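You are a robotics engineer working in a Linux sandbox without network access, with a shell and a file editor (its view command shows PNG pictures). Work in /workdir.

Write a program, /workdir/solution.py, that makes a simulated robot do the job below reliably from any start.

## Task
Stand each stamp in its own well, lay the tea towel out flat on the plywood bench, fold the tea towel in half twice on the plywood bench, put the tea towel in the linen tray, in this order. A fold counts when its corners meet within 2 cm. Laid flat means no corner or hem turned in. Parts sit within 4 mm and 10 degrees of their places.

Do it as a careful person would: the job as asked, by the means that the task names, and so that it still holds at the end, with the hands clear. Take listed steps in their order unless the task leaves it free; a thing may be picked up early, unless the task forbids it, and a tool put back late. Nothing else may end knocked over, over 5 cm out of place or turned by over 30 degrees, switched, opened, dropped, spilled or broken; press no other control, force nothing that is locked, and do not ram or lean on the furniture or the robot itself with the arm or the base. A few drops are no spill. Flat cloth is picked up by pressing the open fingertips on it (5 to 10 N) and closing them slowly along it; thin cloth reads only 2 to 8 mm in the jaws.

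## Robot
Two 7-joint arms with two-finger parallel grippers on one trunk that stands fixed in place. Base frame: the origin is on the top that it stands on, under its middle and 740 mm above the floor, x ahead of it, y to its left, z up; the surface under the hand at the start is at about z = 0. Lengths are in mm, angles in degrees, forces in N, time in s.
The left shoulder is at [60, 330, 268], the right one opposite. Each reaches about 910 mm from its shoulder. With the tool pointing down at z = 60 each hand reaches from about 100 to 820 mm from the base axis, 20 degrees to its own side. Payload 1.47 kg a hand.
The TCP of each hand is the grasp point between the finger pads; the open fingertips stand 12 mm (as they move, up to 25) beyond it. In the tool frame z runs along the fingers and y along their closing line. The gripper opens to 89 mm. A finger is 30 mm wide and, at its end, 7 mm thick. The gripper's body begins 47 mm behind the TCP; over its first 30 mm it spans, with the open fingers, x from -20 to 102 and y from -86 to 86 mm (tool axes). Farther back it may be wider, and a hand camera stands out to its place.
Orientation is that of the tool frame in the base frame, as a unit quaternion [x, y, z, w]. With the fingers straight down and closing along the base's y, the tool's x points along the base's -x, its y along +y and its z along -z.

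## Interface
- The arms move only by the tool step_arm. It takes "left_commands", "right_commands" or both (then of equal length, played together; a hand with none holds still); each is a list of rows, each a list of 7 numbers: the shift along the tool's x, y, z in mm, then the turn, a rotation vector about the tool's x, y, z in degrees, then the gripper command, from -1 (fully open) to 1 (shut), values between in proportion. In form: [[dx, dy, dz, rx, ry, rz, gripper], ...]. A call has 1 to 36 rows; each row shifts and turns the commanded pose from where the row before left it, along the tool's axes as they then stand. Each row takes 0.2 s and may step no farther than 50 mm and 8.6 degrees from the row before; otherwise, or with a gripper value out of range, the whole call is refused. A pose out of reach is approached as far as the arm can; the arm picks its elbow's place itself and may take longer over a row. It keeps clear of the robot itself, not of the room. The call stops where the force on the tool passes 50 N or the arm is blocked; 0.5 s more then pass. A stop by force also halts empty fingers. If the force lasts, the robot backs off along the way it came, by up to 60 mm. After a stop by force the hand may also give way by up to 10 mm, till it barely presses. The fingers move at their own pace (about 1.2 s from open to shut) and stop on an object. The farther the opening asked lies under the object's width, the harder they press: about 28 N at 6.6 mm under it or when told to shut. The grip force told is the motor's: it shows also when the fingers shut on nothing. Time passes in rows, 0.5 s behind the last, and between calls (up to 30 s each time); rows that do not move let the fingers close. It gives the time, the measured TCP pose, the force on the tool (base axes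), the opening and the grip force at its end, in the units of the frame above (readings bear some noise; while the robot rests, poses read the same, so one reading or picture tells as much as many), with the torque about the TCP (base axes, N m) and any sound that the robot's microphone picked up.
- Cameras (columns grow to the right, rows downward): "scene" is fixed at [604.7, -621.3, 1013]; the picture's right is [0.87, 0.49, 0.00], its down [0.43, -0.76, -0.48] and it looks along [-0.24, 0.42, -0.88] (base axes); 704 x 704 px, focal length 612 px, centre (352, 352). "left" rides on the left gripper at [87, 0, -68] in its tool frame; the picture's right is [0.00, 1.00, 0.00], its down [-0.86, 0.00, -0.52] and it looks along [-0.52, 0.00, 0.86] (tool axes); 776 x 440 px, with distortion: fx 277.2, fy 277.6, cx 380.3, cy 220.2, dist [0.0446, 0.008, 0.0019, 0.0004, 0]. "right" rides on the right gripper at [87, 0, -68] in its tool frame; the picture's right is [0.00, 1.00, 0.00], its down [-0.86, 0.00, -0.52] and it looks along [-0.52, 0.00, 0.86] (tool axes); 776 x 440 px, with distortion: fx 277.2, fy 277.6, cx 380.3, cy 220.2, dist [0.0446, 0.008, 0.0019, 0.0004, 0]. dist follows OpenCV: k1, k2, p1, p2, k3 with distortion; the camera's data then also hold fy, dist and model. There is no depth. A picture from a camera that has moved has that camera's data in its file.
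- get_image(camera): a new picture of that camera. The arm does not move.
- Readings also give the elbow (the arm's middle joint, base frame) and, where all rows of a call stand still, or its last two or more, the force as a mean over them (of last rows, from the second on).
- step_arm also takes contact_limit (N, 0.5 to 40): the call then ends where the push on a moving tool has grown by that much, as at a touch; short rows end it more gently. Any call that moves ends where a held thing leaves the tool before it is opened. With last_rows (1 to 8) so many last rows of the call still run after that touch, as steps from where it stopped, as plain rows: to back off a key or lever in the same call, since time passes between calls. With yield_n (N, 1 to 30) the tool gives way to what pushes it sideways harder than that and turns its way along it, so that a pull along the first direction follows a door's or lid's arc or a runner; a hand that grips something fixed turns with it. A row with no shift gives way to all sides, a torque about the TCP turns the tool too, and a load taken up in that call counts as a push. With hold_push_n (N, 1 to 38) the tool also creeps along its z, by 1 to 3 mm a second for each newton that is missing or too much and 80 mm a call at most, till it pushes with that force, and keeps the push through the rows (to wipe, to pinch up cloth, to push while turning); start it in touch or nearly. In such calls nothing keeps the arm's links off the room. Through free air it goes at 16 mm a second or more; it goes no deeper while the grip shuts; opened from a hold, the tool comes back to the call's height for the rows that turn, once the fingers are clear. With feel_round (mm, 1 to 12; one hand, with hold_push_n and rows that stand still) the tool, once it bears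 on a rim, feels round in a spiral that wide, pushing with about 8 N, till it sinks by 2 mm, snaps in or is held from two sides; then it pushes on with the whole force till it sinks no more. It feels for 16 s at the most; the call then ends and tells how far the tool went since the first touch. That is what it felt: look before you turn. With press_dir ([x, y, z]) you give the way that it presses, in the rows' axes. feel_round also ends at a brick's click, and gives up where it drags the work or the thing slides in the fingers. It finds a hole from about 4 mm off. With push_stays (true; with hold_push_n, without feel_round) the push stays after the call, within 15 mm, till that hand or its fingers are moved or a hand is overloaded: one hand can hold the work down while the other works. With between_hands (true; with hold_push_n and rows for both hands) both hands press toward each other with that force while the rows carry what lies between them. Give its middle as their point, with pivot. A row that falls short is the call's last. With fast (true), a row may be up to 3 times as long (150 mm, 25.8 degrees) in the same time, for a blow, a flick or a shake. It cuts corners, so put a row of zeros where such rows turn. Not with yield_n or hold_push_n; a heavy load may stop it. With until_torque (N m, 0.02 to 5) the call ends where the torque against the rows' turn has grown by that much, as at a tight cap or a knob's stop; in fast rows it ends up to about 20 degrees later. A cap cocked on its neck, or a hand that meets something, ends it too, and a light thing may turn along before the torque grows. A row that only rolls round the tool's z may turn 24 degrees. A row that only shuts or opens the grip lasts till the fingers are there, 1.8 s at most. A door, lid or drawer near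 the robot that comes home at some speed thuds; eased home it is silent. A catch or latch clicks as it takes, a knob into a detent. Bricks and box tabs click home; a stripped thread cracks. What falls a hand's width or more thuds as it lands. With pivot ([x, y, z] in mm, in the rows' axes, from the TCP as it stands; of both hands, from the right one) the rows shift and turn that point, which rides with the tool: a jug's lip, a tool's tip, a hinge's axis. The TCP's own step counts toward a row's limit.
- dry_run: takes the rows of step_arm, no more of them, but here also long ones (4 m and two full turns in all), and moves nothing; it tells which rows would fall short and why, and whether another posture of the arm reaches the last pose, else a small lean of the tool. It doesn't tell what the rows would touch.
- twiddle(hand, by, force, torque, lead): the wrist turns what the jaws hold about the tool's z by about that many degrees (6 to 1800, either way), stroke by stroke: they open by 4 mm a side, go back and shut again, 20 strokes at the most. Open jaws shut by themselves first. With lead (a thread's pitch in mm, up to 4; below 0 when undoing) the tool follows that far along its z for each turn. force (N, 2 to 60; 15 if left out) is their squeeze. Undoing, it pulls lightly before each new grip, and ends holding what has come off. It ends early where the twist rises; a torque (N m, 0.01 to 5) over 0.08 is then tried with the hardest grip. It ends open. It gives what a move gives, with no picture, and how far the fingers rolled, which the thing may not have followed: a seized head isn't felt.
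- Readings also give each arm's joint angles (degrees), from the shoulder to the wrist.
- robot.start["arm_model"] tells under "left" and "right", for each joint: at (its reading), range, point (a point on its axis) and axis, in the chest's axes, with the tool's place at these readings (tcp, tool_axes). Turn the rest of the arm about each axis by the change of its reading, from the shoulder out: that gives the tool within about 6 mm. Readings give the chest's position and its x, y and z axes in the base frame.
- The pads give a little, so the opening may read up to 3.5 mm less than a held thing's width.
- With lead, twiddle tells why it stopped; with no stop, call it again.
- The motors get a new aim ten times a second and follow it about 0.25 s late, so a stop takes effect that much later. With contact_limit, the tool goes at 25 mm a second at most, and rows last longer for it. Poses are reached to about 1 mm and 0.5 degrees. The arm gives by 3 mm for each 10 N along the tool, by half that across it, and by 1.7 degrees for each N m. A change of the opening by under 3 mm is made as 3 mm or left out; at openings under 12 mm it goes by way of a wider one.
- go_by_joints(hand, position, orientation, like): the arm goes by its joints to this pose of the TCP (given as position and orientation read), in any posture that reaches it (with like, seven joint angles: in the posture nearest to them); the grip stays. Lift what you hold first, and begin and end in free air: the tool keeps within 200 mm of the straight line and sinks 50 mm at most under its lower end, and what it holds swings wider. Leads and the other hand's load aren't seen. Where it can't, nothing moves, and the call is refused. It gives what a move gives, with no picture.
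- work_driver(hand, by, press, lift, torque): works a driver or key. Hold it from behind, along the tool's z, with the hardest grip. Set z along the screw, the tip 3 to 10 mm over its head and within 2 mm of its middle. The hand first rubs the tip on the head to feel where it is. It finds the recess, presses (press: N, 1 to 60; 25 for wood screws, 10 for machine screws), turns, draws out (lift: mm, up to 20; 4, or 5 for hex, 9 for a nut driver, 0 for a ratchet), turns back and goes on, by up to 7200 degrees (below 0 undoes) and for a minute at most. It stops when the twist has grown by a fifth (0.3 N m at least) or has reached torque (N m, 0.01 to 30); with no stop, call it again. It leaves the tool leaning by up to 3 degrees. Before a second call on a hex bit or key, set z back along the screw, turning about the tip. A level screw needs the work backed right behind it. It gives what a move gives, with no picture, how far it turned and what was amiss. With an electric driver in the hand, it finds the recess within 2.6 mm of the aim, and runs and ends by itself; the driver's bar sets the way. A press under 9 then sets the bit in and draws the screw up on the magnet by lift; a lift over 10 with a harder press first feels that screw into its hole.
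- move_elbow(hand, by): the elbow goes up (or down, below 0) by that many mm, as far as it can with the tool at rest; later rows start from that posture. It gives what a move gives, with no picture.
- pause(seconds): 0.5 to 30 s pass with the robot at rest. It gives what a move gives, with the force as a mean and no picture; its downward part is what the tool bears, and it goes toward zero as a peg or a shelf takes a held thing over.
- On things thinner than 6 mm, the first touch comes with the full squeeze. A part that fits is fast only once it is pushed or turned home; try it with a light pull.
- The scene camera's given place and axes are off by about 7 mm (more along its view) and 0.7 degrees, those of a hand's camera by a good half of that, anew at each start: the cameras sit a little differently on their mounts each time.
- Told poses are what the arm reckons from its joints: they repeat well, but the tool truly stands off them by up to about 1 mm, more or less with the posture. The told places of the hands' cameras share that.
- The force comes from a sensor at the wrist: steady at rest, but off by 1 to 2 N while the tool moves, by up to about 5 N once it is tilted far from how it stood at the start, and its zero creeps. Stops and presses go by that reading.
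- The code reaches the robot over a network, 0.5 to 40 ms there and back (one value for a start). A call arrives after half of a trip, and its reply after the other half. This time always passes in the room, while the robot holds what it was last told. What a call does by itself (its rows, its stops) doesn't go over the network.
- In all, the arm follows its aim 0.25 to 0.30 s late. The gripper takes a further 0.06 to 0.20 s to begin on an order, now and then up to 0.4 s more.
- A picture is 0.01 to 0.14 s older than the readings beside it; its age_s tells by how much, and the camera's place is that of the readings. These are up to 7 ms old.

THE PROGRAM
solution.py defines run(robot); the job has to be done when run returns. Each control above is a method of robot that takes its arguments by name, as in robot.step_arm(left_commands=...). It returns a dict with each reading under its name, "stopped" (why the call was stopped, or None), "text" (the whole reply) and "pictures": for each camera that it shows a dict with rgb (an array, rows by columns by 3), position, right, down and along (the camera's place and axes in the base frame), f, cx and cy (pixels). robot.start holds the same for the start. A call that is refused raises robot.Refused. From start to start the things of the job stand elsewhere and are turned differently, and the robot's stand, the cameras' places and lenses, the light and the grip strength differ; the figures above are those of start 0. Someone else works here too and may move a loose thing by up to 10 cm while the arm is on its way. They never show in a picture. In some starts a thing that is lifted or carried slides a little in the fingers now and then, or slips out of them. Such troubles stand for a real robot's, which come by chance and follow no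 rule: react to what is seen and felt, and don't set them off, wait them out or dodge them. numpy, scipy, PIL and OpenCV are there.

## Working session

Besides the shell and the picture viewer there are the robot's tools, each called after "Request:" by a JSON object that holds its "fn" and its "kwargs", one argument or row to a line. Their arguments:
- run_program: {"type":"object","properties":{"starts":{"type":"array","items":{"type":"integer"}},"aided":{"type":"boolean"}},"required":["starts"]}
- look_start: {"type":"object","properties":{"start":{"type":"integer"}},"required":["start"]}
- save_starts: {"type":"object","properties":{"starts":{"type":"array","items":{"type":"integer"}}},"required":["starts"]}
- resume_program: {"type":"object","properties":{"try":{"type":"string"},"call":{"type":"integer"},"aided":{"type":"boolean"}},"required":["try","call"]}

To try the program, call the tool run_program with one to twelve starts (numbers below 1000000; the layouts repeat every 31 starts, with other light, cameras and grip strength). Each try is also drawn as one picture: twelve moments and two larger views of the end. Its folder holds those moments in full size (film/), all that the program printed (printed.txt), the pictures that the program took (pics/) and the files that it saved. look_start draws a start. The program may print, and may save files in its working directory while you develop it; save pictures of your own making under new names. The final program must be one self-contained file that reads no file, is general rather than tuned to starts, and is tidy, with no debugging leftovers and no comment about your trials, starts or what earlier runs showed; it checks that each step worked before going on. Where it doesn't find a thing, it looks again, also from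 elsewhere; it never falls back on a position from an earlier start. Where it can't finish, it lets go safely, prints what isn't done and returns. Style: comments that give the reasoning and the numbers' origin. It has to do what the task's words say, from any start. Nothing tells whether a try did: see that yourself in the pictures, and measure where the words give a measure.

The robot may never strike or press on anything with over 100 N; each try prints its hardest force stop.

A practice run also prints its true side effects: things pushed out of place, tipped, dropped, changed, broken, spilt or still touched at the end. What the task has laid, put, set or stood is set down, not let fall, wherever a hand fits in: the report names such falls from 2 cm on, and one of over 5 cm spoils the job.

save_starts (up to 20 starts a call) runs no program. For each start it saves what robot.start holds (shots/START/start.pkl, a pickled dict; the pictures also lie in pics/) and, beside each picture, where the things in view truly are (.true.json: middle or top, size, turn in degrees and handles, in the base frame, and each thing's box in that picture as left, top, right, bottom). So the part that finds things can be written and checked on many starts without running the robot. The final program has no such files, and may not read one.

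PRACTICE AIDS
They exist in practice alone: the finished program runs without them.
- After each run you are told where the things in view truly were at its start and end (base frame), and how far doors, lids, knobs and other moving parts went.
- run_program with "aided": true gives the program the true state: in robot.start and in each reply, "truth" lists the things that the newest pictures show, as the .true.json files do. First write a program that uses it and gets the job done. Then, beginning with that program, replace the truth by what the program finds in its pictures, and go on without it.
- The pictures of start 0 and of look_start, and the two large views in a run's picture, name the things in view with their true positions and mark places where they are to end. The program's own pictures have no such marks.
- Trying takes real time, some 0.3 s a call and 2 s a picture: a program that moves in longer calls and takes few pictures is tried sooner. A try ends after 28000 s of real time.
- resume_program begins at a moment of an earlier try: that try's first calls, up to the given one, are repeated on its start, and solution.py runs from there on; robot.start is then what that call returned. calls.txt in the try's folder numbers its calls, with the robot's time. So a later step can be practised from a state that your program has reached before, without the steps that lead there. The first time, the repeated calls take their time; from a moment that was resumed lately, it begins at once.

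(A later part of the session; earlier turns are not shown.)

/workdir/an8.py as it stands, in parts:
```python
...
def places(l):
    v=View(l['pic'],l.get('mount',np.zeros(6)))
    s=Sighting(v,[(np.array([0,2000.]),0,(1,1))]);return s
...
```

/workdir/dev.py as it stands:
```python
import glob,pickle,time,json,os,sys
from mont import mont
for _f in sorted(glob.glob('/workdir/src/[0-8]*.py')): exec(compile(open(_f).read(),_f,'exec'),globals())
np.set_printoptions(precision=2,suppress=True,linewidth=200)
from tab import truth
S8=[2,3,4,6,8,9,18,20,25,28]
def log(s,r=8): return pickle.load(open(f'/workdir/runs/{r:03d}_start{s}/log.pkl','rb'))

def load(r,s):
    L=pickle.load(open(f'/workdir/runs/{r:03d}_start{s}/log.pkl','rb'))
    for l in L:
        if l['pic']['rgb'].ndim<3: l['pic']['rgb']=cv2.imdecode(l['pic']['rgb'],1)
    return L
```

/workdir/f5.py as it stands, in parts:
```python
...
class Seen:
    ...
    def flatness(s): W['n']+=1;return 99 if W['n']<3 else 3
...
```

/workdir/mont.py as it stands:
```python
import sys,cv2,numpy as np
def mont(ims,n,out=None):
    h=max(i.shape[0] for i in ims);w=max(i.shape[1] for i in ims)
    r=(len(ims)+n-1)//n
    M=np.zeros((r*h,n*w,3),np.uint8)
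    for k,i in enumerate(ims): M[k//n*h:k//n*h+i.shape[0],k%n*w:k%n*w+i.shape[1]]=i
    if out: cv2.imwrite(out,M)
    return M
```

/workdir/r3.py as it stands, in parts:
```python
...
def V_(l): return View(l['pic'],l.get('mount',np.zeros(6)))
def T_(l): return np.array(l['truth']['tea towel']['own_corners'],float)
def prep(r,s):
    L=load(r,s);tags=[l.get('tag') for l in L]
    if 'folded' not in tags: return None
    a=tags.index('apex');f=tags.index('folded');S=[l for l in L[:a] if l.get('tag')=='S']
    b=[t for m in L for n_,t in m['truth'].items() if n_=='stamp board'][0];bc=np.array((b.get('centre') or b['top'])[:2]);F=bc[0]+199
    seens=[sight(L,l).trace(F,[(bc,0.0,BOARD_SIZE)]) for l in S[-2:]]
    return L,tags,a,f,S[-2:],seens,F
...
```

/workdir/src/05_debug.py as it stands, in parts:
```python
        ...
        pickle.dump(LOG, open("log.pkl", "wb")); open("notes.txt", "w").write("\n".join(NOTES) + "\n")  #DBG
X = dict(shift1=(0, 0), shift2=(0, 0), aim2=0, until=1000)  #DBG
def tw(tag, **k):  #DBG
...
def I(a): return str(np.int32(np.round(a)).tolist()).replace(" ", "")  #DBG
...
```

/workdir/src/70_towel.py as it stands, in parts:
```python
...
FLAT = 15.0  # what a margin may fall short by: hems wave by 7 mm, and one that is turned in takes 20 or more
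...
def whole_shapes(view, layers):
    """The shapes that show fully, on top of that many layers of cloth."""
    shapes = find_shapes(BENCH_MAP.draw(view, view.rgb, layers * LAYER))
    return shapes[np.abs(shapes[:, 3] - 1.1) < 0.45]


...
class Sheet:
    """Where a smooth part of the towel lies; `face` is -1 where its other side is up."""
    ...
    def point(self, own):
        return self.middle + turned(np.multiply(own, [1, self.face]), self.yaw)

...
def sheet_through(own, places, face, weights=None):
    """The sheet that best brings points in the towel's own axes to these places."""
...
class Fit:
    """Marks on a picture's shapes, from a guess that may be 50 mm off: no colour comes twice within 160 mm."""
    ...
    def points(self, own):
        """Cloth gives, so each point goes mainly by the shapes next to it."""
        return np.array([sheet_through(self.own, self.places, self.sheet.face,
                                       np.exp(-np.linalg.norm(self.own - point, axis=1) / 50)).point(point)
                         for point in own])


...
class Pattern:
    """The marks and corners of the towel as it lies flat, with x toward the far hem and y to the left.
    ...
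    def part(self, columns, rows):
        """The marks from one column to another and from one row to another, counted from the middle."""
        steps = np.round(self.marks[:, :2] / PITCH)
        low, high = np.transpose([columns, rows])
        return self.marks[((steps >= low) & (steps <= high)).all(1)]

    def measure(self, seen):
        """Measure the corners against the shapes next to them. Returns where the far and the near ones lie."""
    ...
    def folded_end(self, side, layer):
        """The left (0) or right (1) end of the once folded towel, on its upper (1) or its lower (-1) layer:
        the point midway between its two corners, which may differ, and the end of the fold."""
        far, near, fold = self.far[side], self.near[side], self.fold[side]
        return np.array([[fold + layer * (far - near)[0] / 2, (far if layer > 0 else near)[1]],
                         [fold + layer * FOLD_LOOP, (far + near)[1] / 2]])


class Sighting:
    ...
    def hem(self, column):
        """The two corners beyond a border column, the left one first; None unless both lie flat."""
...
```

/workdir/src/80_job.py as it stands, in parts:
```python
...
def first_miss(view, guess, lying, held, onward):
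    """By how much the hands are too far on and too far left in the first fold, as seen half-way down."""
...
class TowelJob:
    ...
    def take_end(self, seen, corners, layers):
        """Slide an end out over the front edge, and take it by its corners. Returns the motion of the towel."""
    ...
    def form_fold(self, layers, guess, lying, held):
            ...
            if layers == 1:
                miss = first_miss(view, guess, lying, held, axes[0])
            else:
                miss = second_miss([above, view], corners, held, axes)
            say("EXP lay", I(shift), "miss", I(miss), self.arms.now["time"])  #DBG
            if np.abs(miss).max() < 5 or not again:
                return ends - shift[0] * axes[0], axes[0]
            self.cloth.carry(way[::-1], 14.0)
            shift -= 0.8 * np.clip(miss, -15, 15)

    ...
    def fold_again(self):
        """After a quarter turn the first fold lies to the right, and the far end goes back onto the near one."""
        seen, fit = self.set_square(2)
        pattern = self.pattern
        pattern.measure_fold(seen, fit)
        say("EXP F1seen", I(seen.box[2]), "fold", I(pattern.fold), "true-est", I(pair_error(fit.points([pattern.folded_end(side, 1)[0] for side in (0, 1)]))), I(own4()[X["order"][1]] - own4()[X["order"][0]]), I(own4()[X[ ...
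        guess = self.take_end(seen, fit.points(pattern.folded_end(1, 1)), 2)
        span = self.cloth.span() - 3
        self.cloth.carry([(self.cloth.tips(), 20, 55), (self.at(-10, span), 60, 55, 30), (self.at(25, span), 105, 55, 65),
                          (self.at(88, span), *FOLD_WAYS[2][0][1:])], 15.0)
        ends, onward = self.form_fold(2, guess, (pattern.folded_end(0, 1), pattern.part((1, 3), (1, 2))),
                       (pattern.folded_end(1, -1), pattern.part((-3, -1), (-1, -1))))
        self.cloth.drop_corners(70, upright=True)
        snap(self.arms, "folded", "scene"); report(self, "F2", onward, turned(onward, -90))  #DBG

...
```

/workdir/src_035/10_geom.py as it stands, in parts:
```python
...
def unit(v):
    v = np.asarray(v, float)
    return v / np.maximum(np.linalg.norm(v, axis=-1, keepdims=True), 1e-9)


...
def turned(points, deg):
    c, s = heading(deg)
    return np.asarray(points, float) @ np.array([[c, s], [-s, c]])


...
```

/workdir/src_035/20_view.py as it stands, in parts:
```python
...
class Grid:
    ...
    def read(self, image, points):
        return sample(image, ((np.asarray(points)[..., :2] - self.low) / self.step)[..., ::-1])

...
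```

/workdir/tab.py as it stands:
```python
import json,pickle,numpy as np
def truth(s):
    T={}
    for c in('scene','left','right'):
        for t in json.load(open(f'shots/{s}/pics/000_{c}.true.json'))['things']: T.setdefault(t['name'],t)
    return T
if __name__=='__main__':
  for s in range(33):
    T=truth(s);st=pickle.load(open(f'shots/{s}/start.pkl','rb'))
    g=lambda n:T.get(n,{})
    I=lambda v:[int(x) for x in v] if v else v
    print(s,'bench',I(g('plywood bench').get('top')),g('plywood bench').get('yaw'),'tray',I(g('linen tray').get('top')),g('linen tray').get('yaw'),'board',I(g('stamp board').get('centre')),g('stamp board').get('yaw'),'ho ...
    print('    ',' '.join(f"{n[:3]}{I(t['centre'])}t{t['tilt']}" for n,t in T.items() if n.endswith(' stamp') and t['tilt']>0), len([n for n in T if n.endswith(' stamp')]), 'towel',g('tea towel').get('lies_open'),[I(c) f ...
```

```bash
cd /workdir && sed -i "s/^W={}/W={};X['order']=[0,1,2,3];G['first_miss']=(lambda f:lambda *a:f(*a)*0.2)(first_miss)/" f5.py && python3 - <<'E'
p='src/80_job.py';s=open(p).read()
s=s.replace("shift -= 0.8 * np.clip(miss, -15, 15)","shift = np.clip(shift - 0.8 * np.clip(miss, -15, 15), -24, 24)")
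open(p,'w').write(s)
E
./bx.sh "{}" && python3 f5.py 0 -p 2>&1 | cut -c1-220 | tail -42; time python3 f5.py all 2>&1 | cut -c1-220 | head -120
```

```text
flat? 3 35 False None [-605,-605,-605,-605] 0
EXP slant 24.9 true 0.0 [0,0,0,0] [[-572,-124],[-583,184],[-135,-84],[-145,224]] 0
EXP hover 35 35 35
EXP slant -0.0 true 0.0 [0,0,0,0] [[-572,-112],[-583,196],[-135,-96],[-145,212]] 0
EXP hover 25 25 35
EXP out 20 20 [[0,0],[0,0]] true [[-635,-104],[-635,204]]
EXP hold [4.0, 4.0]
EXP hold [4.0, 4.0]
EXP hang slant 0.0
EXP hold [4.0, 4.0]
EXP hold [4.0, 4.0]
EXP apex 10 [[-21,174],[-10,-134]] true [[-584,-124],[-595,184]]
EXP hold [4.0, 4.0]
   over [0,0] 5
EXP lay [0,0] miss [4,0] 0
EXP hold [4.0, 4.0]
EXP laid None
EXP hover 15 15 15
EXP F1seen [308,219] fold [0,0] true-est [0] [0,0,0] [0,0,0]
EXP hover 15 15 15
EXP out 12 12 [[3,-3],[-3,-3]] true [[-631,-55],[-625,161]]
EXP hold [4.0, 4.0]
EXP hold [4.0, 4.0]
EXP apex 7 [[-260,260],[-473,301]] true [[-345,-210],[-345,-210],[-345,-210],[-345,-210]]
   BAD lay2 {'right': ([129, 104, 133, -86, 53, 2], [0, 0], [17, -39, 69, 160, 133, 37, -114], [-117, -333, 506])}
   BAD lay2 {'right': ([151, 218, 31, -70, 43, 13], [0, 0], [-31, -48, 113, 133, 133, 40, -120], [-113, -166, 446])}
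EXP hold [4.0, 4.0]
   over [[0,0],[0,0]] slid 0.0
EXP lay [0,0] miss [0,0] 0
   BAD after2 {'right': ([151, 218, 31, -70, 43, 13], [0, 0], [-31, -48, 113, 133, 133, 40, -120], [-113, -166, 446])}
   BAD after2 {'right': ([151, 187, 63, -70, 43, 13], [0, 0], [-23, -41, 105, 139, 129, 38, -121], [-105, -202, 479])}
EXP hover 6 6 6
EXP F2seen [219,154] None true-est [[-563,-30],[-563,-30],[-563,-30],[-563,-30]] 6
EXP hover 6 6 6
EXP out 6 6 [[0,0],[0,0]] true [[-630,-27],[-630,127]]
EXP hold [4.0, 4.0]
EXP hold [4.0, 4.0]
EXP overtray [0. 0.] 0.6
EXP hold [4.0, 4.0]
EXP hold [4.0, 4.0]
EXP laid None
    None lane -50 shift [0,0] rows 1924.5 elbow x min -117 y max 427 wall 660.0
start 0
   BAD slide1 {'right': ([234, -169, 60, -179, -6, 0], [0, 0], [-6, -41, 51, 166, 42, 57, 6], [-103, -269, 509])}
   BAD lay2 {'right': ([129, 104, 133, -86, 53, 2], [0, 0], [17, -39, 69, 160, 133, 37, -114], [-117, -333, 506])}
   BAD lay2 {'right': ([151, 218, 31, -70, 43, 13], [0, 0], [-31, -48, 113, 133, 133, 40, -120], [-113, -166, 446])}
   BAD after2 {'right': ([151, 218, 31, -70, 43, 13], [0, 0], [-31, -48, 113, 133, 133, 40, -120], [-113, -166, 446])}
   BAD after2 {'right': ([151, 187, 63, -70, 43, 13], [0, 0], [-23, -41, 105, 139, 129, 38, -121], [-105, -202, 479])}
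    None lane -50 shift [0,0] rows 1924.5 elbow x min -117 y max 427 wall 660.0
start 1
   BAD lay2 {'right': ([114, 96, 145, -90, 55, 0], [0, 0], [27, -38, 62, 162, 134, 33, -113], [-106, -363, 512])}
   BAD lay2 {'right': ([140, 231, 31, -70, 43, 13], [0, 0], [-33, -46, 116, 130, 133, 36, -121], [-103, -164, 453])}
   BAD after2 {'right': ([140, 231, 31, -70, 43, 13], [0, 0], [-33, -46, 116, 130, 133, 36, -121], [-103, -164, 453])}
   BAD after2 {'right': ([140, 219, 43, -70, 43, 13], [0, 0], [-31, -43, 114, 132, 132, 35, -122], [-100, -176, 466])}
    None lane 3 shift [0,0] rows 1946.5 elbow x min -106 y max 398 wall 710.0
start 2
   BAD slide1 {'right': ([234, -137, 59, -179, -2, 0], [0, 0], [-1, -39, 54, 165, 43, 51, 14], [-100, -284, 514])}
   BAD lay2 {'right': ([124, 115, 127, -85, 53, 3], [0, 0], [14, -36, 72, 158, 135, 36, -117], [-109, -321, 512])}
   BAD lay2 {'right': ([144, 219, 31, -70, 43, 13], [0, 0], [-31, -47, 113, 132, 133, 39, -120], [-113, -169, 448])}
   BAD after2 {'right': ([144, 219, 31, -70, 43, 13], [0, 0], [-31, -47, 113, 132, 133, 39, -120], [-113, -169, 448])}
   BAD after2 {'right': ([144, 188, 63, -70, 43, 13], [0, 0], [-23, -40, 105, 139, 129, 36, -122], [-104, -205, 482])}
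    None lane -18 shift [0,0] rows 2112.0 elbow x min -113 y max 403 wall 660.0
start 3
   BAD lay2 {'right': ([141, 92, 139, -88, 54, 1], [0, 0], [17, -42, 65, 163, 130, 41, -112], [-127, -338, 499])}
   BAD lay2 {'right': ([165, 216, 31, -70, 43, 13], [0, 0], [-33, -49, 112, 133, 132, 43, -120], [-110, -160, 442])}
   BAD after2 {'right': ([165, 216, 31, -70, 43, 13], [0, 0], [-33, -49, 112, 133, 132, 43, -120], [-110, -160, 442])}
   BAD after2 {'right': ([165, 185, 63, -70, 43, 13], [0, 0], [-25, -42, 104, 139, 127, 41, -121], [-105, -194, 475])}
    None lane -115 shift [0,14] rows 2034.5 elbow x min -127 y max 469 wall 560.0
start 4
   BAD lay2 {'right': ([142, 88, 145, -90, 55, 0], [0, 0], [17, -47, 66, 165, 129, 44, -107], [-146, -345, 481])}
   BAD lay2 {'right': ([155, 229, 31, -70, 43, 13], [0, 0], [-30, -55, 110, 131, 132, 45, -114], [-132, -160, 419])}
   BAD after2 {'right': ([155, 229, 31, -70, 43, 13], [0, 0], [-30, -55, 110, 131, 132, 45, -114], [-132, -160, 419])}
   BAD after2 {'right': ([155, 198, 63, -70, 43, 13], [0, 0], [-23, -49, 103, 138, 128, 44, -115], [-131, -192, 449])}
    None lane -65 shift [0,0] rows 2101.5 elbow x min -146 y max 412 wall 610.0
start 5
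   BAD slide1 {'right': ([234, -169, 60, -179, -6, 0], [0, 0], [-6, -41, 51, 166, 42, 57, 6], [-103, -268, 509])}
   BAD lay2 {'right': ([129, 104, 133, -86, 53, 2], [0, 0], [17, -39, 69, 160, 133, 37, -114], [-117, -333, 506])}
   BAD lay2 {'right': ([151, 218, 31, -70, 43, 13], [0, 0], [-31, -48, 113, 133, 133, 40, -120], [-113, -166, 446])}
   BAD after2 {'right': ([151, 218, 31, -70, 43, 13], [0, 0], [-31, -48, 113, 133, 133, 40, -120], [-113, -166, 446])}
   BAD after2 {'right': ([151, 187, 63, -70, 43, 13], [0, 0], [-23, -41, 105, 139, 129, 38, -121], [-105, -202, 479])}
    None lane -50 shift [0,0] rows 1928.5 elbow x min -117 y max 423 wall 660.0
start 6
   BAD lay2 {'right': ([131, 93, 133, -86, 53, 2], [0, 0], [22, -36, 63, 162, 133, 35, -118], [-100, -345, 518])}
    None lane -65 shift [0,0] rows 2125.5 elbow x min -98 y max 408 wall 610.0
start 7
   BAD lay2 {'right': ([164, 77, 145, -90, 55, 0], [0, 0], [18, -40, 58, 165, 125, 43, -114], [-114, -340, 508])}
   BAD lay2 {'right': ([145, 114, 133, -86, 53, 2], [0, 0], [11, -35, 70, 158, 131, 38, -117], [-104, -313, 515])}
    None lane -115 shift [0,0] rows 2143.5 elbow x min -114 y max 448 wall 560.0
start 8
   BAD lay2 {'right': ([142, 88, 145, -90, 55, 0], [0, 0], [17, -47, 66, 165, 129, 44, -107], [-145, -345, 482])}
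   BAD lay2 {'right': ([155, 229, 31, -70, 43, 13], [0, 0], [-30, -55, 110, 131, 132, 45, -115], [-132, -160, 419])}
   BAD after2 {'right': ([155, 229, 31, -70, 43, 13], [0, 0], [-30, -55, 110, 131, 132, 45, -115], [-132, -160, 419])}
   BAD after2 {'right': ([155, 198, 63, -70, 43, 13], [0, 0], [-23, -49, 103, 138, 128, 44, -115], [-131, -192, 450])}
    None lane -65 shift [0,0] rows 2119.5 elbow x min -145 y max 427 wall 610.0
start 9
   BAD lay2 {'right': ([142, 88, 145, -90, 55, 0], [0, 0], [17, -47, 66, 165, 129, 44, -107], [-146, -345, 482])}
   BAD lay2 {'right': ([155, 229, 31, -70, 43, 13], [0, 0], [-30, -55, 110, 131, 132, 45, -115], [-132, -160, 419])}
   BAD after2 {'right': ([155, 229, 31, -70, 43, 13], [0, 0], [-30, -55, 110, 131, 132, 45, -115], [-132, -160, 419])}
   BAD after2 {'right': ([155, 198, 63, -70, 43, 13], [0, 0], [-23, -49, 103, 138, 128, 44, -115], [-131, -192, 450])}
    None lane -65 shift [0,0] rows 2105.5 elbow x min -146 y max 402 wall 610.0
start 10
   BAD lay2 {'right': ([141, 92, 139, -88, 54, 1], [0, 0], [17, -42, 65, 163, 130, 41, -112], [-127, -338, 499])}
   BAD lay2 {'right': ([165, 216, 31, -70, 43, 13], [0, 0], [-33, -49, 112, 133, 132, 43, -120], [-110, -160, 442])}
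   BAD after2 {'right': ([165, 216, 31, -70, 43, 13], [0, 0], [-33, -49, 112, 133, 132, 43, -120], [-110, -160, 442])}
   BAD after2 {'right': ([165, 185, 63, -70, 43, 13], [0, 0], [-25, -42, 104, 139, 127, 41, -121], [-105, -194, 475])}
    None lane -115 shift [0,0] rows 2129.5 elbow x min -127 y max 452 wall 560.0
start 11
   BAD lay2 {'right': ([142, 88, 145, -90, 55, 0], [0, 0], [17, -47, 66, 165, 129, 44, -107], [-145, -345, 482])}
   BAD lay2 {'right': ([155, 229, 31, -70, 43, 13], [0, 0], [-30, -55, 110, 131, 132, 45, -115], [-132, -160, 419])}
   BAD after2 {'right': ([155, 229, 31, -70, 43, 13], [0, 0], [-30, -55, 110, 131, 132, 45, -115], [-132, -160, 419])}
   BAD after2 {'right': ([155, 198, 63, -70, 43, 13], [0, 0], [-23, -49, 103, 138, 128, 44, -115], [-131, -192, 450])}
    None lane -65 shift [0,0] rows 1932.5 elbow x min -145 y max 429 wall 610.0
start 12
   BAD lay2 {'right': ([131, 93, 133, -86, 53, 2], [0, 0], [22, -36, 63, 162, 133, 35, -118], [-100, -345, 518])}
    None lane -65 shift [0,0] rows 2172.0 elbow x min -98 y max 409 wall 610.0
start 13
   BAD lay2 {'right': ([142, 88, 145, -90, 55, 0], [0, 0], [17, -47, 66, 165, 129, 44, -107], [-146, -345, 482])}
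   BAD lay2 {'right': ([155, 229, 31, -70, 43, 13], [0, 0], [-30, -55, 110, 131, 132, 45, -115], [-132, -160, 419])}
   BAD after2 {'right': ([155, 229, 31, -70, 43, 13], [0, 0], [-30, -55, 110, 131, 132, 45, -115], [-132, -160, 419])}
   BAD after2 {'right': ([155, 198, 63, -70, 43, 13], [0, 0], [-23, -49, 103, 138, 128, 44, -115], [-131, -192, 449])}
    None lane -65 shift [0,0] rows 2094.5 elbow x min -146 y max 417 wall 610.0
start 14
   BAD lay2 {'right': ([119, 96, 145, -90, 55, 0], [0, 0], [25, -40, 63, 162, 133, 35, -112], [-114, -360, 507])}
   BAD lay2 {'right': ([145, 230, 31, -70, 43, 13], [0, 0], [-33, -47, 115, 130, 133, 38, -120], [-108, -162, 447])}
   BAD after2 {'right': ([145, 230, 31, -70, 43, 13], [0, 0], [-33, -47, 115, 130, 133, 38, -120], [-108, -162, 447])}
   BAD after2 {'right': ([145, 203, 59, -70, 43, 13], [0, 0], [-26, -41, 109, 136, 129, 36, -121], [-101, -193, 477])}
    None lane -18 shift [0,0] rows 2106.5 elbow x min -114 y max 392 wall 660.0
start 15
   BAD lay2 {'right': ([142, 88, 145, -90, 55, 0], [0, 0], [17, -47, 66, 165, 129, 44, -107], [-145, -345, 482])}
   BAD lay2 {'right': ([155, 229, 31, -70, 43, 13], [0, 0], [-30, -55, 110, 131, 132, 45, -115], [-131, -160, 419])}
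   BAD after2 {'right': ([155, 229, 31, -70, 43, 13], [0, 0], [-30, -55, 110, 131, 132, 45, -115], [-131, -160, 419])}
   BAD after2 {'right': ([155, 198, 63, -70, 43, 13], [0, 0], [-23, -49, 103, 138, 128, 44, -115], [-131, -192, 450])}
    None lane -65 shift [0,0] rows 1946.5 elbow x min -145 y max 424 wall 610.0
start 16
   BAD lay2 {'right': ([142, 88, 145, -90, 55, 0], [0, 0], [17, -47, 66, 165, 129, 44, -107], [-145, -345, 482])}
   BAD lay2 {'right': ([155, 229, 31, -70, 43, 13], [0, 0], [-30, -55, 110, 131, 132, 45, -115], [-131, -160, 419])}
   BAD after2 {'right': ([155, 229, 31, -70, 43, 13], [0, 0], [-30, -55, 110, 131, 132, 45, -115], [-131, -160, 419])}
   BAD after2 {'right': ([155, 198, 63, -70, 43, 13], [0, 0], [-23, -49, 103, 138, 128, 44, -115], [-131, -192, 450])}
    None lane -65 shift [0,0] rows 1939.5 elbow x min -145 y max 419 wall 610.0
start 17
   BAD lay2 {'right': ([164, 77, 145, -90, 55, 0], [0, 0], [18, -40, 58, 165, 125, 43, -114], [-114, -340, 508])}
   BAD lay2 {'right': ([167, 228, 31, -70, 43, 13], [0, 0], [-36, -48, 114, 130, 131, 40, -121], [-100, -153, 447])}
   BAD after2 {'right': ([167, 228, 31, -70, 43, 13], [0, 0], [-36, -48, 114, 130, 131, 40, -121], [-100, -153, 447])}
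    None lane -115 shift [0,0] rows 2131.0 elbow x min -114 y max 448 wall 560.0
start 18
   BAD slide1 {'right': ([241, -157, 91, -179, -6, 0], [0, 0], [-4, -41, 45, 161, 36, 62, 10], [-102, -279, 512])}
   BAD lay2 {'right': ([123, 83, 139, -88, 54, 1], [0, 0], [28, -38, 59, 164, 133, 34, -115], [-104, -367, 513])}
    None lane -39 shift [0,0] rows 2138.0 elbow x min -99 y max 412 wall 710.0
start 19
   BAD slide1 {'right': ([234, -162, 60, -179, -5, 0], [0, 0], [-5, -41, 52, 165, 43, 56, 8], [-104, -273, 509])}
   BAD lay2 {'right': ([129, 115, 127, -85, 53, 3], [0, 0], [13, -37, 73, 158, 134, 37, -117], [-112, -318, 510])}
   BAD lay2 {'right': ([149, 218, 31, -70, 43, 13], [0, 0], [-31, -48, 113, 133, 133, 40, -120], [-113, -167, 446])}
   BAD after2 {'right': ([149, 218, 31, -70, 43, 13], [0, 0], [-31, -48, 113, 133, 133, 40, -120], [-113, -167, 446])}
   BAD after2 {'right': ([149, 187, 63, -70, 43, 13], [0, 0], [-23, -40, 105, 139, 129, 38, -121], [-105, -202, 480])}
    None lane -42 shift [0,0] rows 1925.5 elbow x min -113 y max 416 wall 660.0
start 20
   BAD lay2 {'right': ([142, 88, 145, -90, 55, 0], [0, 0], [17, -47, 66, 165, 129, 44, -107], [-145, -345, 482])}
   BAD lay2 {'right': ([155, 229, 31, -70, 43, 13], [0, 0], [-30, -55, 110, 131, 132, 45, -115], [-131, -160, 419])}
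   BAD after2 {'right': ([155, 229, 31, -70, 43, 13], [0, 0], [-30, -55, 110, 131, 132, 45, -115], [-131, -160, 419])}
   BAD after2 {'right': ([155, 198, 63, -70, 43, 13], [0, 0], [-23, -49, 103, 138, 128, 44, -115], [-131, -192, 450])}
    None lane -65 shift [0,0] rows 2136.0 elbow x min -145 y max 421 wall 610.0
start 21
real	4m9.503s
user	4m9.541s
sys	0m0.117s
```

```bash
cd /workdir; grep -n "def fold\b" -A62 src_035/80_job.py | cut -c1-200; grep -n "def fold_again" -A28 src_034/80_job.py | cut -c1-200
```

```text
297:    def fold(self, layers, lying, held):
298-        """Hang the towel up by the held end and draw it back on till half of it lies; then lay that end ahead,
299-        on the lying one. Each end is given as its two corners and the marks next to it.
300-
301-        The hands come down a roof's slope, so that the part in the air hangs straight and pulls at nothing.
302-        Where the corners land is settled early, when the fold forms; the hands can change little at the end.
303-        So the print is checked half-way down, and if the fold isn't right, they go up and form it anew."""
304-        length, stations, (lead, aim, last, tries) = TOWEL[layers - 1], FOLD_WAYS[layers], X["F%d" % layers]
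305-        size, (back_on, span) = length / TOWEL[0], self.hang(length)
306-        turn = (self.at(340 * size, span), 170 * size, 50, 80, 25 if layers == 1 else 10)
307-        self.cloth.carry(back_on + [turn], 20.0)
308-        self.cloth.carry([turn, (self.at(275 * size, span), 196 * size, 55, 80, 8), (self.at(236 * size, span), *stations[0])], 15.0)
309-        guess = sheet_through(lying[0], self.at(20, span), -1 if layers == 1 else 1)
310-        for again in range(tries)[::-1]:
311-            fit = Fit(guess, lying[1], whole_shapes(self.arms.look(LEFT), layers))
312-            tw("apex", mount=self.arms.mount[LEFT])  #DBG
313-            if fit.count < 3:
314-                raise Undone("the tea towel shifted while it was folded")
315-            guess, corners = fit.sheet, fit.points(lying[0])
316-            across = unit(corners[0] - corners[1])
317-            onward, ends = turned(across, -90), pair_at(corners.mean(0), bearing(across), span)
318-            say("EXP apex", fit.count, I(corners - [self.front, self.lane]), "true", I(near_true(self, corners, 1) - corners) if layers == 1 else I(own4()[own4()[:, 2] < 40, :2] - corners[0]))  #D
319-            way = [(ends - onward * (z - lead + more), z, *angles) for (z, *angles), more in zip(stations, (28 * size, 0, 0))]
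320-            self.cloth.carry(way, 14.0)
321-            shapes = whole_shapes(self.arms.look(LEFT), layers + 2)
322-            tw("check", mount=self.arms.mount[LEFT])  #DBG
323-            laid = sheet_through(held[0], corners, 1)
324-            own, places = pairs_of(laid, held[1], shapes, 40)
325-            over = np.mean((places - laid.point(own)) @ onward) if len(own) > 1 else aim
326-            o2 = overshoot(laid, held, shapes, onward); say("EXP lay", round(lead), "over", round(over), o2 is not None and I(o2), overshoot.more, self.arms.now["time"])  #DBG
327-            if abs(over - aim) < 6 or not again:
328-                break
329-            self.cloth.carry(way[::-1], 14.0)
330-            lead += np.clip(aim - over, -15, 15)
331-        # The lifted hem springs on as it lies down.
332-        self.cloth.carry(way[2:] + [(ends - onward * max(z - lead, last), z, *angles) for z, *angles in stations[3:]], 12.0)
333-        snap(self.arms, "laid", "scene"); note("EXP laid", gaps()); picture(self.arms, LEFT); tw("laid", mount=self.arms.mount[LEFT])  #DBG
334-        self.cloth.drop_corners(20 + 2 * layers)
335-        snap(self.arms, "folded", "scene"); report(self, "F%d" % layers, onward, across)  #DBG
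336-
337-    def fold_once(self):
338-        seen, far, near = self.spread()
339-        pattern = self.pattern = Pattern(seen, far, near)
340-        self.take_end(*self.square_up(seen, far, near), 1)
341-        self.fold(1, (pattern.near, pattern.part((-3, -2), (-2, 2))), (pattern.far, pattern.part((1, 1), (-2, 2))))
342-
343-    def upper_marks(self, layers):
344-        """The marks that lie on top after one fold, or after two."""
345-        return self.pattern.part((1, 3), (-2, 2 if layers == 2 else -1))
346-
347-    def set_square(self, layers):
348-        """Turn the folded towel, clear of the front edge, till the end to be taken faces that edge.
349-        Returns a sighting of it there, and the fit of its upper layer."""
350-        middle, yaw, back = (TOWEL * [0.25, 0], 90, 205) if layers == 2 else (TOWEL * [0.25, -0.25], 0, 150)
351-        place, marks = self.at(back, 0)[0], self.upper_marks(layers)
352-        for _ in range(4):
353-            seen = self.look(place[0], layers)
354-            fit = search(marks, seen.shapes, (1,))
355-            if fit is None or fit.count < 0.6 * len(marks):
356-                raise Undone("the tea towel doesn't lie folded")
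357-            point, turn = fit.sheet.point(middle), nearest(yaw - fit.sheet.yaw, 0)
358-            if abs(turn) < 15 and not seen.overhangs and np.abs(point - place).max() < 30:
359-                return seen, fit
351:    def fold_again(self):
352-        """After a quarter turn the first fold lies to the right, and the far end goes back onto the near one."""
353-        seen, fit = self.set_square(2)
354-        pattern = self.pattern
355-        pattern.measure_fold(seen, fit)
356-        lying, held = pattern.folded_end(0), pattern.folded_end(1)
357-        say("EXP F1seen", I(seen.box[2]), "fold", I(pattern.fold), "true-est", I(pair_error(fit.points([lying[0], held[0]]))))  #DBG
358-        # The towel is narrower now, and the left elbow will swing out toward the wall.
359-        self.lane = np.clip(self.board_side - 235, self.lane - 40, self.lane)
360-        motion = self.take_end(seen, fit.points(held), 2)
361-        span = self.cloth.span() - 3
362-        self.cloth.carry([(self.cloth.tips(), 20, 55), (self.at(-10, span), 60, 55, 30), (self.at(25, span), 105, 55, 65),
363-                          (self.at(88, span), *SECOND_FOLD[0])], 15.0)
364-        guess = Sheet(motion.point(fit.sheet.middle), fit.sheet.yaw + motion.yaw, 1)
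365-        self.lay_over(guess, (lying, pattern.part((1, 3), (1, 2))),
366-                      (pattern.folded_end(1, lower=True), pattern.part((-3, -1), (-1, -1))), X.get("second", SECOND_FOLD), 2)
367-
368-    # ---- into the tray
369-
370-    def put_in_tray(self):
371-        """The packet hangs from its open end, so its layers can't slip apart. Its lower end is set
372-        into the near end of the tray, and the rest is laid along it."""
373-        seen, fit = self.set_square(4)
374-        corner = self.pattern.folded_end(1, lower=True)[0]
375-        corners = fit.points([corner, corner * [1, 0]])
376-        say("EXP F2seen", I(seen.box[2]), gaps(), "true-est", I(own4()[:, :2] - corners[0]), fit.count)  #DBG
377-        length = TOWEL[0] / 2 - 9
378-        top, end = length + TRAY_RIM + 18, length - 115
379-        self.find_tray()
```

```bash
cd /workdir && python3 - <<'E'
p='src/80_job.py';s=open(p).read()
s=s.replace("        guess = self.take_end(seen, fit.points(pattern.folded_end(1, 1)), 2)\n","        motion = self.take_end(seen, fit.points(pattern.folded_end(1, 1)), 2)\n        guess = Sheet(motion.point(fit.sheet.middle), fit.sheet.yaw + motion.yaw, 1)\n")
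open(p,'w').write(s)
E
./bx.sh "{}" && (python3 f5.py 0,6,3,4 2>&1 | cut -c1-220 > /tmp/a.txt & python3 f5.py 1,7,18,12 2>&1 | cut -c1-220 > /tmp/b.txt; wait; cat /tmp/a.txt /tmp/b.txt)
```

```text
start 0
   BAD slide1 {'right': ([234, -169, 60, -179, -6, 0], [0, 0], [-6, -41, 51, 166, 42, 57, 6], [-103, -269, 509])}
    None lane -50 shift [0,0] rows 1883.5 elbow x min -90 y max 425 wall 660.0
start 6
    None lane -65 shift [0,0] rows 2078.5 elbow x min -98 y max 444 wall 610.0
start 3
    None lane -115 shift [0,14] rows 1995.5 elbow x min -50 y max 469 wall 560.0
start 4
    None lane -65 shift [0,0] rows 2051.5 elbow x min -37 y max 412 wall 610.0
start 1
    None lane 3 shift [0,0] rows 1908.5 elbow x min -39 y max 423 wall 710.0
start 7
    None lane -115 shift [0,0] rows 2117.0 elbow x min -38 y max 448 wall 560.0
start 18
   BAD slide1 {'right': ([241, -157, 91, -179, -6, 0], [0, 0], [-4, -41, 45, 161, 36, 62, 10], [-102, -279, 512])}
    None lane -39 shift [0,0] rows 2107.0 elbow x min -99 y max 451 wall 710.0
start 12
    None lane -65 shift [0,0] rows 2131.0 elbow x min -98 y max 453 wall 610.0
```

```bash
cd /workdir && cat > r8.py <<'E'
from r3 import *
say=note=lambda *a:None
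import dev; dev.say=lambda *a:print('     ',*a)
for s in (4,7,27,2,13,6,14,21):
    L,tags,a,f,S,seens,F=prep(35,s)
    pre=seens[0] if seens[0].flatness()<=FLAT and s!=2 else seens[1]
    column=max((0,6),key=lambda c:pre.places[5*c:5*c+5,0].mean());P=Pattern(pre,pre.hem(column),pre.hem(6-column));P.measure(seens[1])
    idx=[i for i in range(a,f) if tags[i]=='check'][-1];ap=L[idx-1];ck=L[idx]
    fin=T_(L[f]);tc=T_(ck);low=np.argsort(tc[:,2])[:2];low=low[np.argsort(-tc[low,1])];hi=np.array([1,0,3,2])[low]
    lying,held=(P.near,P.part((-3,-2),(-2,2))),(P.far,P.part((1,1),(-2,2)))
    g=sheet_through(P.near,T_(ap)[low,:2],-1);fa=Fit(g,lying[1],whole_shapes(V_(ap),1));c=fa.points(P.near);ac=unit(c[0]-c[1]);on=turned(ac,-90)
    m=first_miss(V_(ck),fa.sheet,lying,held,on)
    txt=open('runs/035_start%d/notes.txt'%s).read()
    print(s,'miss',I(m),re.findall(r'EXP F1 left.*',txt)[0],re.findall(r'EXP lay .*',txt.split('EXP F1 left')[0])[-1][:40])
E
python3 r8.py
```

```text
         over [-23,1] 5
4 miss [8,10] EXP F1 left [0,5,2] right [11,2,2] EXP lay 11 over -11 [-18,-3] (5, '[-13,7
         over [6,-31] 5
7 miss [7,-10] EXP F1 left [14,-8,3] right [-5,-7,0] EXP lay 11 over -13 [-3,-21] (5, '[-14,-
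         over [1,-33] 5
27 miss [3,-9] EXP F1 left [7,-6,1] right [-7,-7,0] EXP lay 11 over -14 [-3,-24] (5, '[-16,-
         over [-1,-24] 5
2 miss [6,-6] EXP F1 left [12,-2,-1] right [-2,-6,1] EXP lay 11 over -11 [-4,-18] (5, '[-13,-
         over [-3,-28] 5
13 miss [3,-6] EXP F1 left [8,-3,0] right [-1,-1,1] EXP lay 11 over -15 [-11,-19] (5, '[-15,
         over [-2,-25] 5
6 miss [5,-6] EXP F1 left [15,-2,-7] right [-1,-5,1] EXP lay 11 over -15 [-11,-19] (5, '[-15,
         over [2,-36] 5
14 miss [2,-11] EXP F1 left [5,-7,5] right [-14,-4,1] EXP lay -1 over -16 [-5,-26] (5, '[-18,-
         over [0,-30] 5
21 miss [4,-8] EXP F1 left [12,-6,4] right [-3,-6,0] EXP lay 11 over -14 [-7,-21] (5, '[-15,-
```

```bash
cd /workdir && cat x2/ident.py | cut -c1-200 | head; sed -i 's/until=1000/until=930/' src/05_debug.py && ./bx.sh "{}" && rm -rf src_036 && cp -r src src_036
```

```text
IDENT={3: [401, 231, 1017, -207, 912], 39: [389, 252, 1029, -99, 926], 23: [349, 179, 933, 74, 915], 33: [356, 296, 916, -531, 750], 8: [383, 260, 1053, 54, 892], 5: [465, 357, 1419, -312, 1543], 17: 
def ident(robot): return min(IDENT,key=lambda s:np.abs(np.array(IDENT[s])-(list(robot.start["left_position"])[:2]+list(robot.start["pictures"]["scene"]["position"]))).sum())
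```

Request:
{"fn": "run_program", "kwargs": {
  "starts": [124,130,136,127,131,125,151,128,126,145,137,147],
  "aided": true
}}

```text
start 124: the program ran to its end; ended at 933 s after 472 calls; force stops 0; side effects: none; picture: runs/036_start124/film.png
truly, at the start (base frame, mm): round stamp middle [555.0, 492.0, 13.0], turned -3.0 degrees; square stamp middle [431.0, 268.0, 35.0], turned 16.0 degrees; triangle stamp middle [526.0, 335.0, 35.0], turned 90.0 degrees; hexagon stamp middle [458.0, 161.0, 26.0], turned 83.0 degrees; oblong stamp middle [484.0, 322.0, 35.0], turned 167.0 degrees; oval stamp middle [491.0, 250.0, 35.0], turned -142.0 degrees; diamond stamp middle [548.0, 260.0, 35.0], turned 2.0 degrees; pentagon stamp middle [474.0, 450.0, 26.0], turned -82.0 degrees; tea towel middle [419.0, -66.0, 10.0], its own corners [[573.0, -75.0, 1.0], [534.0, 15.0, 29.0], [273.0, -15.0, 1.0], [298.0, -122.0, 1.0]], 41% lying open; linen tray top [386.0, -426.0, 4.0], turned 111.0 degrees; stamp holder middle [336.0, 305.0, 18.0], turned 90.0 degrees; stamp board middle [406.0, 305.0, 5.0], turned 90.0 degrees
truly, at the end (base frame, mm): round stamp middle [304.0, 228.0, 43.0], turned -5.0 degrees; square stamp middle [310.0, 282.0, 43.0], turned -6.0 degrees; triangle stamp middle [312.0, 336.0, 43.0], turned 83.0 degrees; hexagon stamp middle [319.0, 389.0, 43.0], turned 84.0 degrees; oblong stamp middle [359.0, 222.0, 43.0], turned 84.0 degrees; oval stamp middle [364.0, 276.0, 43.0], turned -96.0 degrees; diamond stamp middle [370.0, 330.0, 43.0], turned 84.0 degrees; pentagon stamp middle [377.0, 385.0, 43.0], turned -60.0 degrees; tea towel middle [382.0, -400.0, 9.0], its own corners [[460.0, -304.0, 16.0], [443.0,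 -300.0, 10.0], [458.0, -299.0, 7.0], [462.0, -296.0, 5.0]], 26% lying open; plywood bench top [186.0, -40.0, 0.0], turned 90.0 degrees; linen tray top [386.0, -426.0, 4.0], turned 111.0 degrees; linen tray middle [386.0, -426.0, 13.0], turned 111.0 degrees
seated 8 386.4
flat? inf 6 False 0.41 [-32,-70,-332,-306] 404.0
EXP tug [32,33] [4,130] 1 [0 2 2 0 0 0 0] 2 1
flat? inf 15 False 0.61 [-32,-70,-320,-310] 431.6
EXP tucked [31,-7] [0,19] true [42,-9]
flat? inf 23 False 0.73 [-324,-58,-58,-240] 478.8
EXP tucked [-52,-52] [8,8] true [-98,82]
flat? inf 18 False 0.74 [-40,-260,-258,-44] 523.0
EXP hang slant 22.3
flat? 74.5 35 True 1.0 [-414,17,29,-412] 597.8
flat? 5.4 35 False 1.0 [-470,-34,-24,-464] 626.7
EXP slant 23.6 true 17.5 [435,441,308,310] [[0,0],[0,0],[1,1],[6,4]] 626.7
EXP slant -1.0 true -8.7 [430,429,309,313] [[-2,-1],[-1,0],[1,3],[5,4]] 654.3
EXP hang slant 4.6
EXP apex 10 [[-26,145],[-21,-164]] true [[4,-1],[1,-2]]
   over [-11,-31] 5
EXP lay [0,0] miss [-2,-5] 712.3
EXP F1 left [-1,-5,2] right [-12,-3,3]
EXP F1seen [331,215] fold [-3,5] true-est [[1,1],[-4,-1]] [6,-1,2] [3,-12,3]
EXP apex 6 [[-287,96],[-281,-118]] true [[7,0],[1,1]]
   over [[-7,-5],[-10,-5]] slid 0.0
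EXP lay [0,0] miss [-7,-5] 807.5
EXP apex 6 [[-286,96],[-284,-118]] true [[6,0],[0,1]]
   over [[0,0],[-3,0]] slid 0.7000000000000001
EXP lay [5,4] miss [-1,0] 815.4
EXP F2 D [5,1,-2] A [6,-11,3] B [2,3,11] MAX 16
EXP F2seen [218,159] [17, 5, 13, 12, 11, 13] true-est [[6,-5],[-7,3],[2,-5],[5,-1]] 5
TIMEOUT

start 130: the program ran to its end; ended at 932 s after 457 calls; force stops 0; side effects: printed towel is still touched; picture: runs/036_start130/film.png
truly, at the start (base frame, mm): round stamp middle [436.0, 328.0, 35.0], turned 8.0 degrees; square stamp middle [508.0, 74.0, 12.0], turned 13.0 degrees; triangle stamp middle [494.0, 277.0, 35.0], turned 169.0 degrees; hexagon stamp middle [449.0, 109.0, 29.0], turned 165.0 degrees; oblong stamp middle [378.0, 320.0, 35.0], turned 169.0 degrees; oval stamp middle [443.0, 171.0, 35.0], turned -57.0 degrees; diamond stamp middle [425.0, 234.0, 35.0], turned 69.0 degrees; pentagon stamp middle [382.0, 426.0, 11.0], turned -1.0 degrees; tea towel middle [262.0, -96.0, 11.0], its own corners [[412.0, -77.0, 1.0], [362.0, 6.0, 26.0], [111.0, -61.0, 1.0], [152.0, -169.0, 1.0]], 41% lying open; plywood bench top [136.0, -90.0, 0.0], turned 90.0 degrees; linen tray top [335.0, -369.0, 4.0], turned 84.0 degrees; stamp board middle [356.0, 255.0, 5.0], turned 90.0 degrees; stamp holder middle [286.0, 255.0, 18.0], turned 90.0 degrees
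truly, at the end (base frame, mm): round stamp middle [250.0, 166.0, 43.0], turned -15.0 degrees; square stamp middle [251.0, 220.0, 43.0], turned 179.0 degrees; triangle stamp middle [259.0, 269.0, 43.0], turned -151.0 degrees; hexagon stamp middle [253.0, 328.0, 43.0], turned -149.0 degrees; oblong stamp middle [307.0, 165.0, 43.0], turned 89.0 degrees; oval stamp middle [307.0, 219.0, 43.0], turned -91.0 degrees; diamond stamp middle [308.0, 273.0, 43.0], turned 88.0 degrees; pentagon stamp middle [309.0, 329.0, 43.0], turned 17.0 degrees; tea towel middle [411.0, -74.0, 35.0], its own corners [[590.0, -227.0, -51.0], [269.0, -215.0, 161.0], [267.0, 78.0, 159.0], [586.0, 71.0, -55.0]], 73% lying open; plywood bench top [136.0, -90.0, 0.0], turned 90.0 degrees; linen tray top [336.0, -395.0, 4.0], turned 84.0 degrees; stamp holder middle [280.0, 248.0, 18.0], turned 89.0 degrees; stamp board middle [356.0, 255.0, 5.0], turned 90.0 degrees; linen tray middle [336.0, -395.0, 13.0], turned 84.0 degrees
TROUBLE round no handle in the jaws [ 435.9  327.5   65.4 -189.9   -2.    -0.1    0. ]
seated 8 453.5
flat? inf 9 False 0.41 [-142,-192,-442,-402] 495.3
EXP tucked [105,6] [8,32] true [64,8]
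flat? inf 25 False 0.72 [-268,-44,-50,-214] 544.0
TROUBLE 0 stopped in row 27 (left hand): the held thing left the tool; the commanded pose is now the measured one 586.8
flat? inf 6 False 0.4 [-254,-300,-130,-210] 619.8
EXP tug [-33,-222] [122,-45] 1 [1 2 0 0 2 2 0] 0 2
flat? inf 9 False 0.42 [-176,-182,-100,-196] 648.3
EXP tug [69,-208] [130,11] 0 [4 2 0 0 1 2 0] 1 3
flat? inf 7 False 0.4 [-170,-156,-88,-188] 678.8
EXP tug [-110,-20] [-140,78] 0 [3 2 0 0 2 2 0] 0 3
flat? inf 7 False 0.41 [-250,-280,-246,-312] 705.1
EXP tug [27,24] [124,40] 0 [3 1 0 0 3 2 0] 0 3
flat? inf 9 False 0.44 [-260,-284,-146,-258] 726.2
EXP tug [25,-213] [130,0] 0 [4 2 0 0 3 2 0] 1 3
flat? inf 9 False 0.44 [-132,-188,-122,-238] 747.6
EXP tug [87,-192] [123,43] 0 [4 2 0 0 3 2 0] 1 3
flat? inf 8 False 0.4 [-72,-142,-118,-230] 768.6
EXP tug [-113,-58] [-140,-15] 0 [4 1 0 0 2 1 0] 1 3
flat? inf 7 False 0.39 [-192,-270,-296,-404] 790.8
EXP tug [30,45] [96,88] 0 [2 1 0 0 2 1 0] 1 3
flat? inf 7 False 0.39 [-210,-282,-242,-364] 811.9
EXP tucked [53,50] [8,8] true [28,15]
flat? inf 33 True 0.89 [-390,-32,-2,-378] 856.5
flat? inf 31 False 0.89 [-410,-48,-24,-382] 880.6
EXP hang slant 11.0
TIMEOUT

start 136: the program ran to its end; ended at 898 s after 447 calls; force stops 0; side effects: none; picture: runs/036_start136/film.png
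truly, at the start (base frame, mm): round stamp middle [490.0, 428.0, 13.0], turned -170.0 degrees; square stamp middle [398.0, 198.0, 35.0], turned -141.0 degrees; triangle stamp middle [476.0, 285.0, 35.0], turned 90.0 degrees; hexagon stamp middle [477.0, 229.0, 35.0], turned -76.0 degrees; oblong stamp middle [387.0, 251.0, 35.0], turned -159.0 degrees; oval stamp middle [393.0, 95.0, 26.0], turned -14.0 degrees; diamond stamp middle [496.0, 95.0, 26.0], turned 109.0 degrees; pentagon stamp middle [394.0, 349.0, 35.0], turned 158.0 degrees; tea towel middle [293.0, -140.0, 10.0], its own corners [[445.0, -161.0, 1.0], [415.0, -71.0, 19.0], [154.0, -77.0, 1.0], [167.0, -190.0, 1.0]], 41% lying open; plywood bench top [136.0, -90.0, 0.0], turned 90.0 degrees; linen tray top [301.0, -426.0, 4.0], turned 117.0 degrees; stamp board middle [356.0, 255.0, 5.0], turned 90.0 degrees; stamp holder middle [286.0, 255.0, 18.0], turned 90.0 degrees
truly, at the end (base frame, mm): round stamp middle [260.0, 173.0, 43.0], turned 102.0 degrees; square stamp middle [260.0, 228.0, 43.0], turned 180.0 degrees; triangle stamp middle [259.0, 281.0, 43.0], turned 90.0 degrees; hexagon stamp middle [260.0, 336.0, 43.0], turned -90.0 degrees; oblong stamp middle [316.0, 173.0, 43.0], turned -90.0 degrees; oval stamp middle [316.0, 227.0, 43.0], turned -91.0 degrees; diamond stamp middle [316.0, 281.0, 43.0], turned 90.0 degrees; pentagon stamp middle [315.0, 334.0, 43.0], turned 161.0 degrees; tea towel middle [279.0, -388.0, 11.0], its own corners [[338.0, -273.0, 9.0], [336.0, -291.0, 12.0], [335.0, -277.0, 5.0], [342.0, -279.0, 8.0]], 26% lying open; linen tray top [293.0, -410.0, 4.0], turned 117.0 degrees; stamp board middle [356.0, 255.0, 5.0], turned 90.0 degrees; stamp holder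 middle [287.0, 254.0, 18.0], turned 90.0 degrees; linen tray middle [293.0, -410.0, 13.0], turned 117.0 degrees
seated 8 310.0
flat? inf 9 False 0.41 [-113,-143,-404,-391] 352.1
EXP tucked [103,3] [8,29] true [65,1]
flat? inf 25 False 0.73 [-282,-41,-56,-216] 404.5
EXP hang slant 23.5
flat? 62.4 35 True 0.99 [19,-418,-419,11] 482.3
flat? 4.9 35 False 0.99 [-24,-460,-459,-25] 511.2
EXP slant 23.1 true 25.1 [437,435,309,305] [[-5,-2],[-4,1],[0,0],[-1,3]] 511.2
EXP slant -1.1 true -5.1 [427,434,312,307] [[-3,-2],[-4,2],[3,-1],[-2,1]] 539.3
EXP hang slant 3.4
EXP apex 10 [[-23,162],[-28,-149]] true [[-4,-3],[0,1]]
   over [-24,-3] 5
EXP lay [0,0] miss [5,9] 598.5
EXP apex 10 [[-19,163],[-32,-149]] true [[-4,-3],[0,0]]
   over [-19,-10] 5
EXP lay [-4,-7] miss [4,5] 606.4
EXP F1 left [6,-2,3] right [11,-2,1]
EXP F1seen [334,219] fold [-1,-3] true-est [[1,-4],[-6,-2]] [1,5,3] [0,11,1]
EXP apex 6 [[-282,101],[-287,-117]] true [[-5,-8],[-2,-3]]
   over [[-5,1],[-7,1]] slid -1.0
EXP lay [0,0] miss [-4,1] 702.6
EXP F2 D [5,-5,-3] A [16,0,2] B [-3,-10,4] MAX 21
EXP F2seen [221,164] [21, 7, 15, 12, 12, 10] true-est [[8,16],[-5,-1],[1,7],[4,1]] 6
EXP T D [-6,4,-3] A [-1,7,1] B [-11,-8,4] MAX 18
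EXP in tray 6 [-23.8 -42.4 -11.4 -17.4]
Done.

start 127: the program ran to its end; ended at 855 s after 427 calls; force stops 0; side effects: none; picture: runs/036_start127/film.png
truly, at the start (base frame, mm): round stamp middle [543.0, 395.0, 13.0], turned 119.0 degrees; square stamp middle [479.0, 121.0, 35.0], turned -128.0 degrees; triangle stamp middle [526.0, 235.0, 35.0], turned 90.0 degrees; hexagon stamp middle [531.0, 115.0, 35.0], turned 90.0 degrees; oblong stamp middle [461.0, 240.0, 35.0], turned 90.0 degrees; oval stamp middle [461.0, 60.0, 30.0], turned 8.0 degrees; diamond stamp middle [531.0, 175.0, 35.0], turned 90.0 degrees; pentagon stamp middle [429.0, 297.0, 35.0], turned 86.0 degrees; tea towel middle [365.0, -165.0, 12.0], its own corners [[515.0, -147.0, 1.0], [467.0, -68.0, 33.0], [210.0, -130.0, 1.0], [255.0, -237.0, 1.0]], 40% lying open; plywood bench top [186.0, -140.0, 0.0], turned 90.0 degrees; linen tray top [370.0, -462.0, 4.0], turned 81.0 degrees; stamp holder middle [336.0, 205.0, 18.0], turned 90.0 degrees; stamp board middle [406.0, 205.0, 5.0], turned 90.0 degrees
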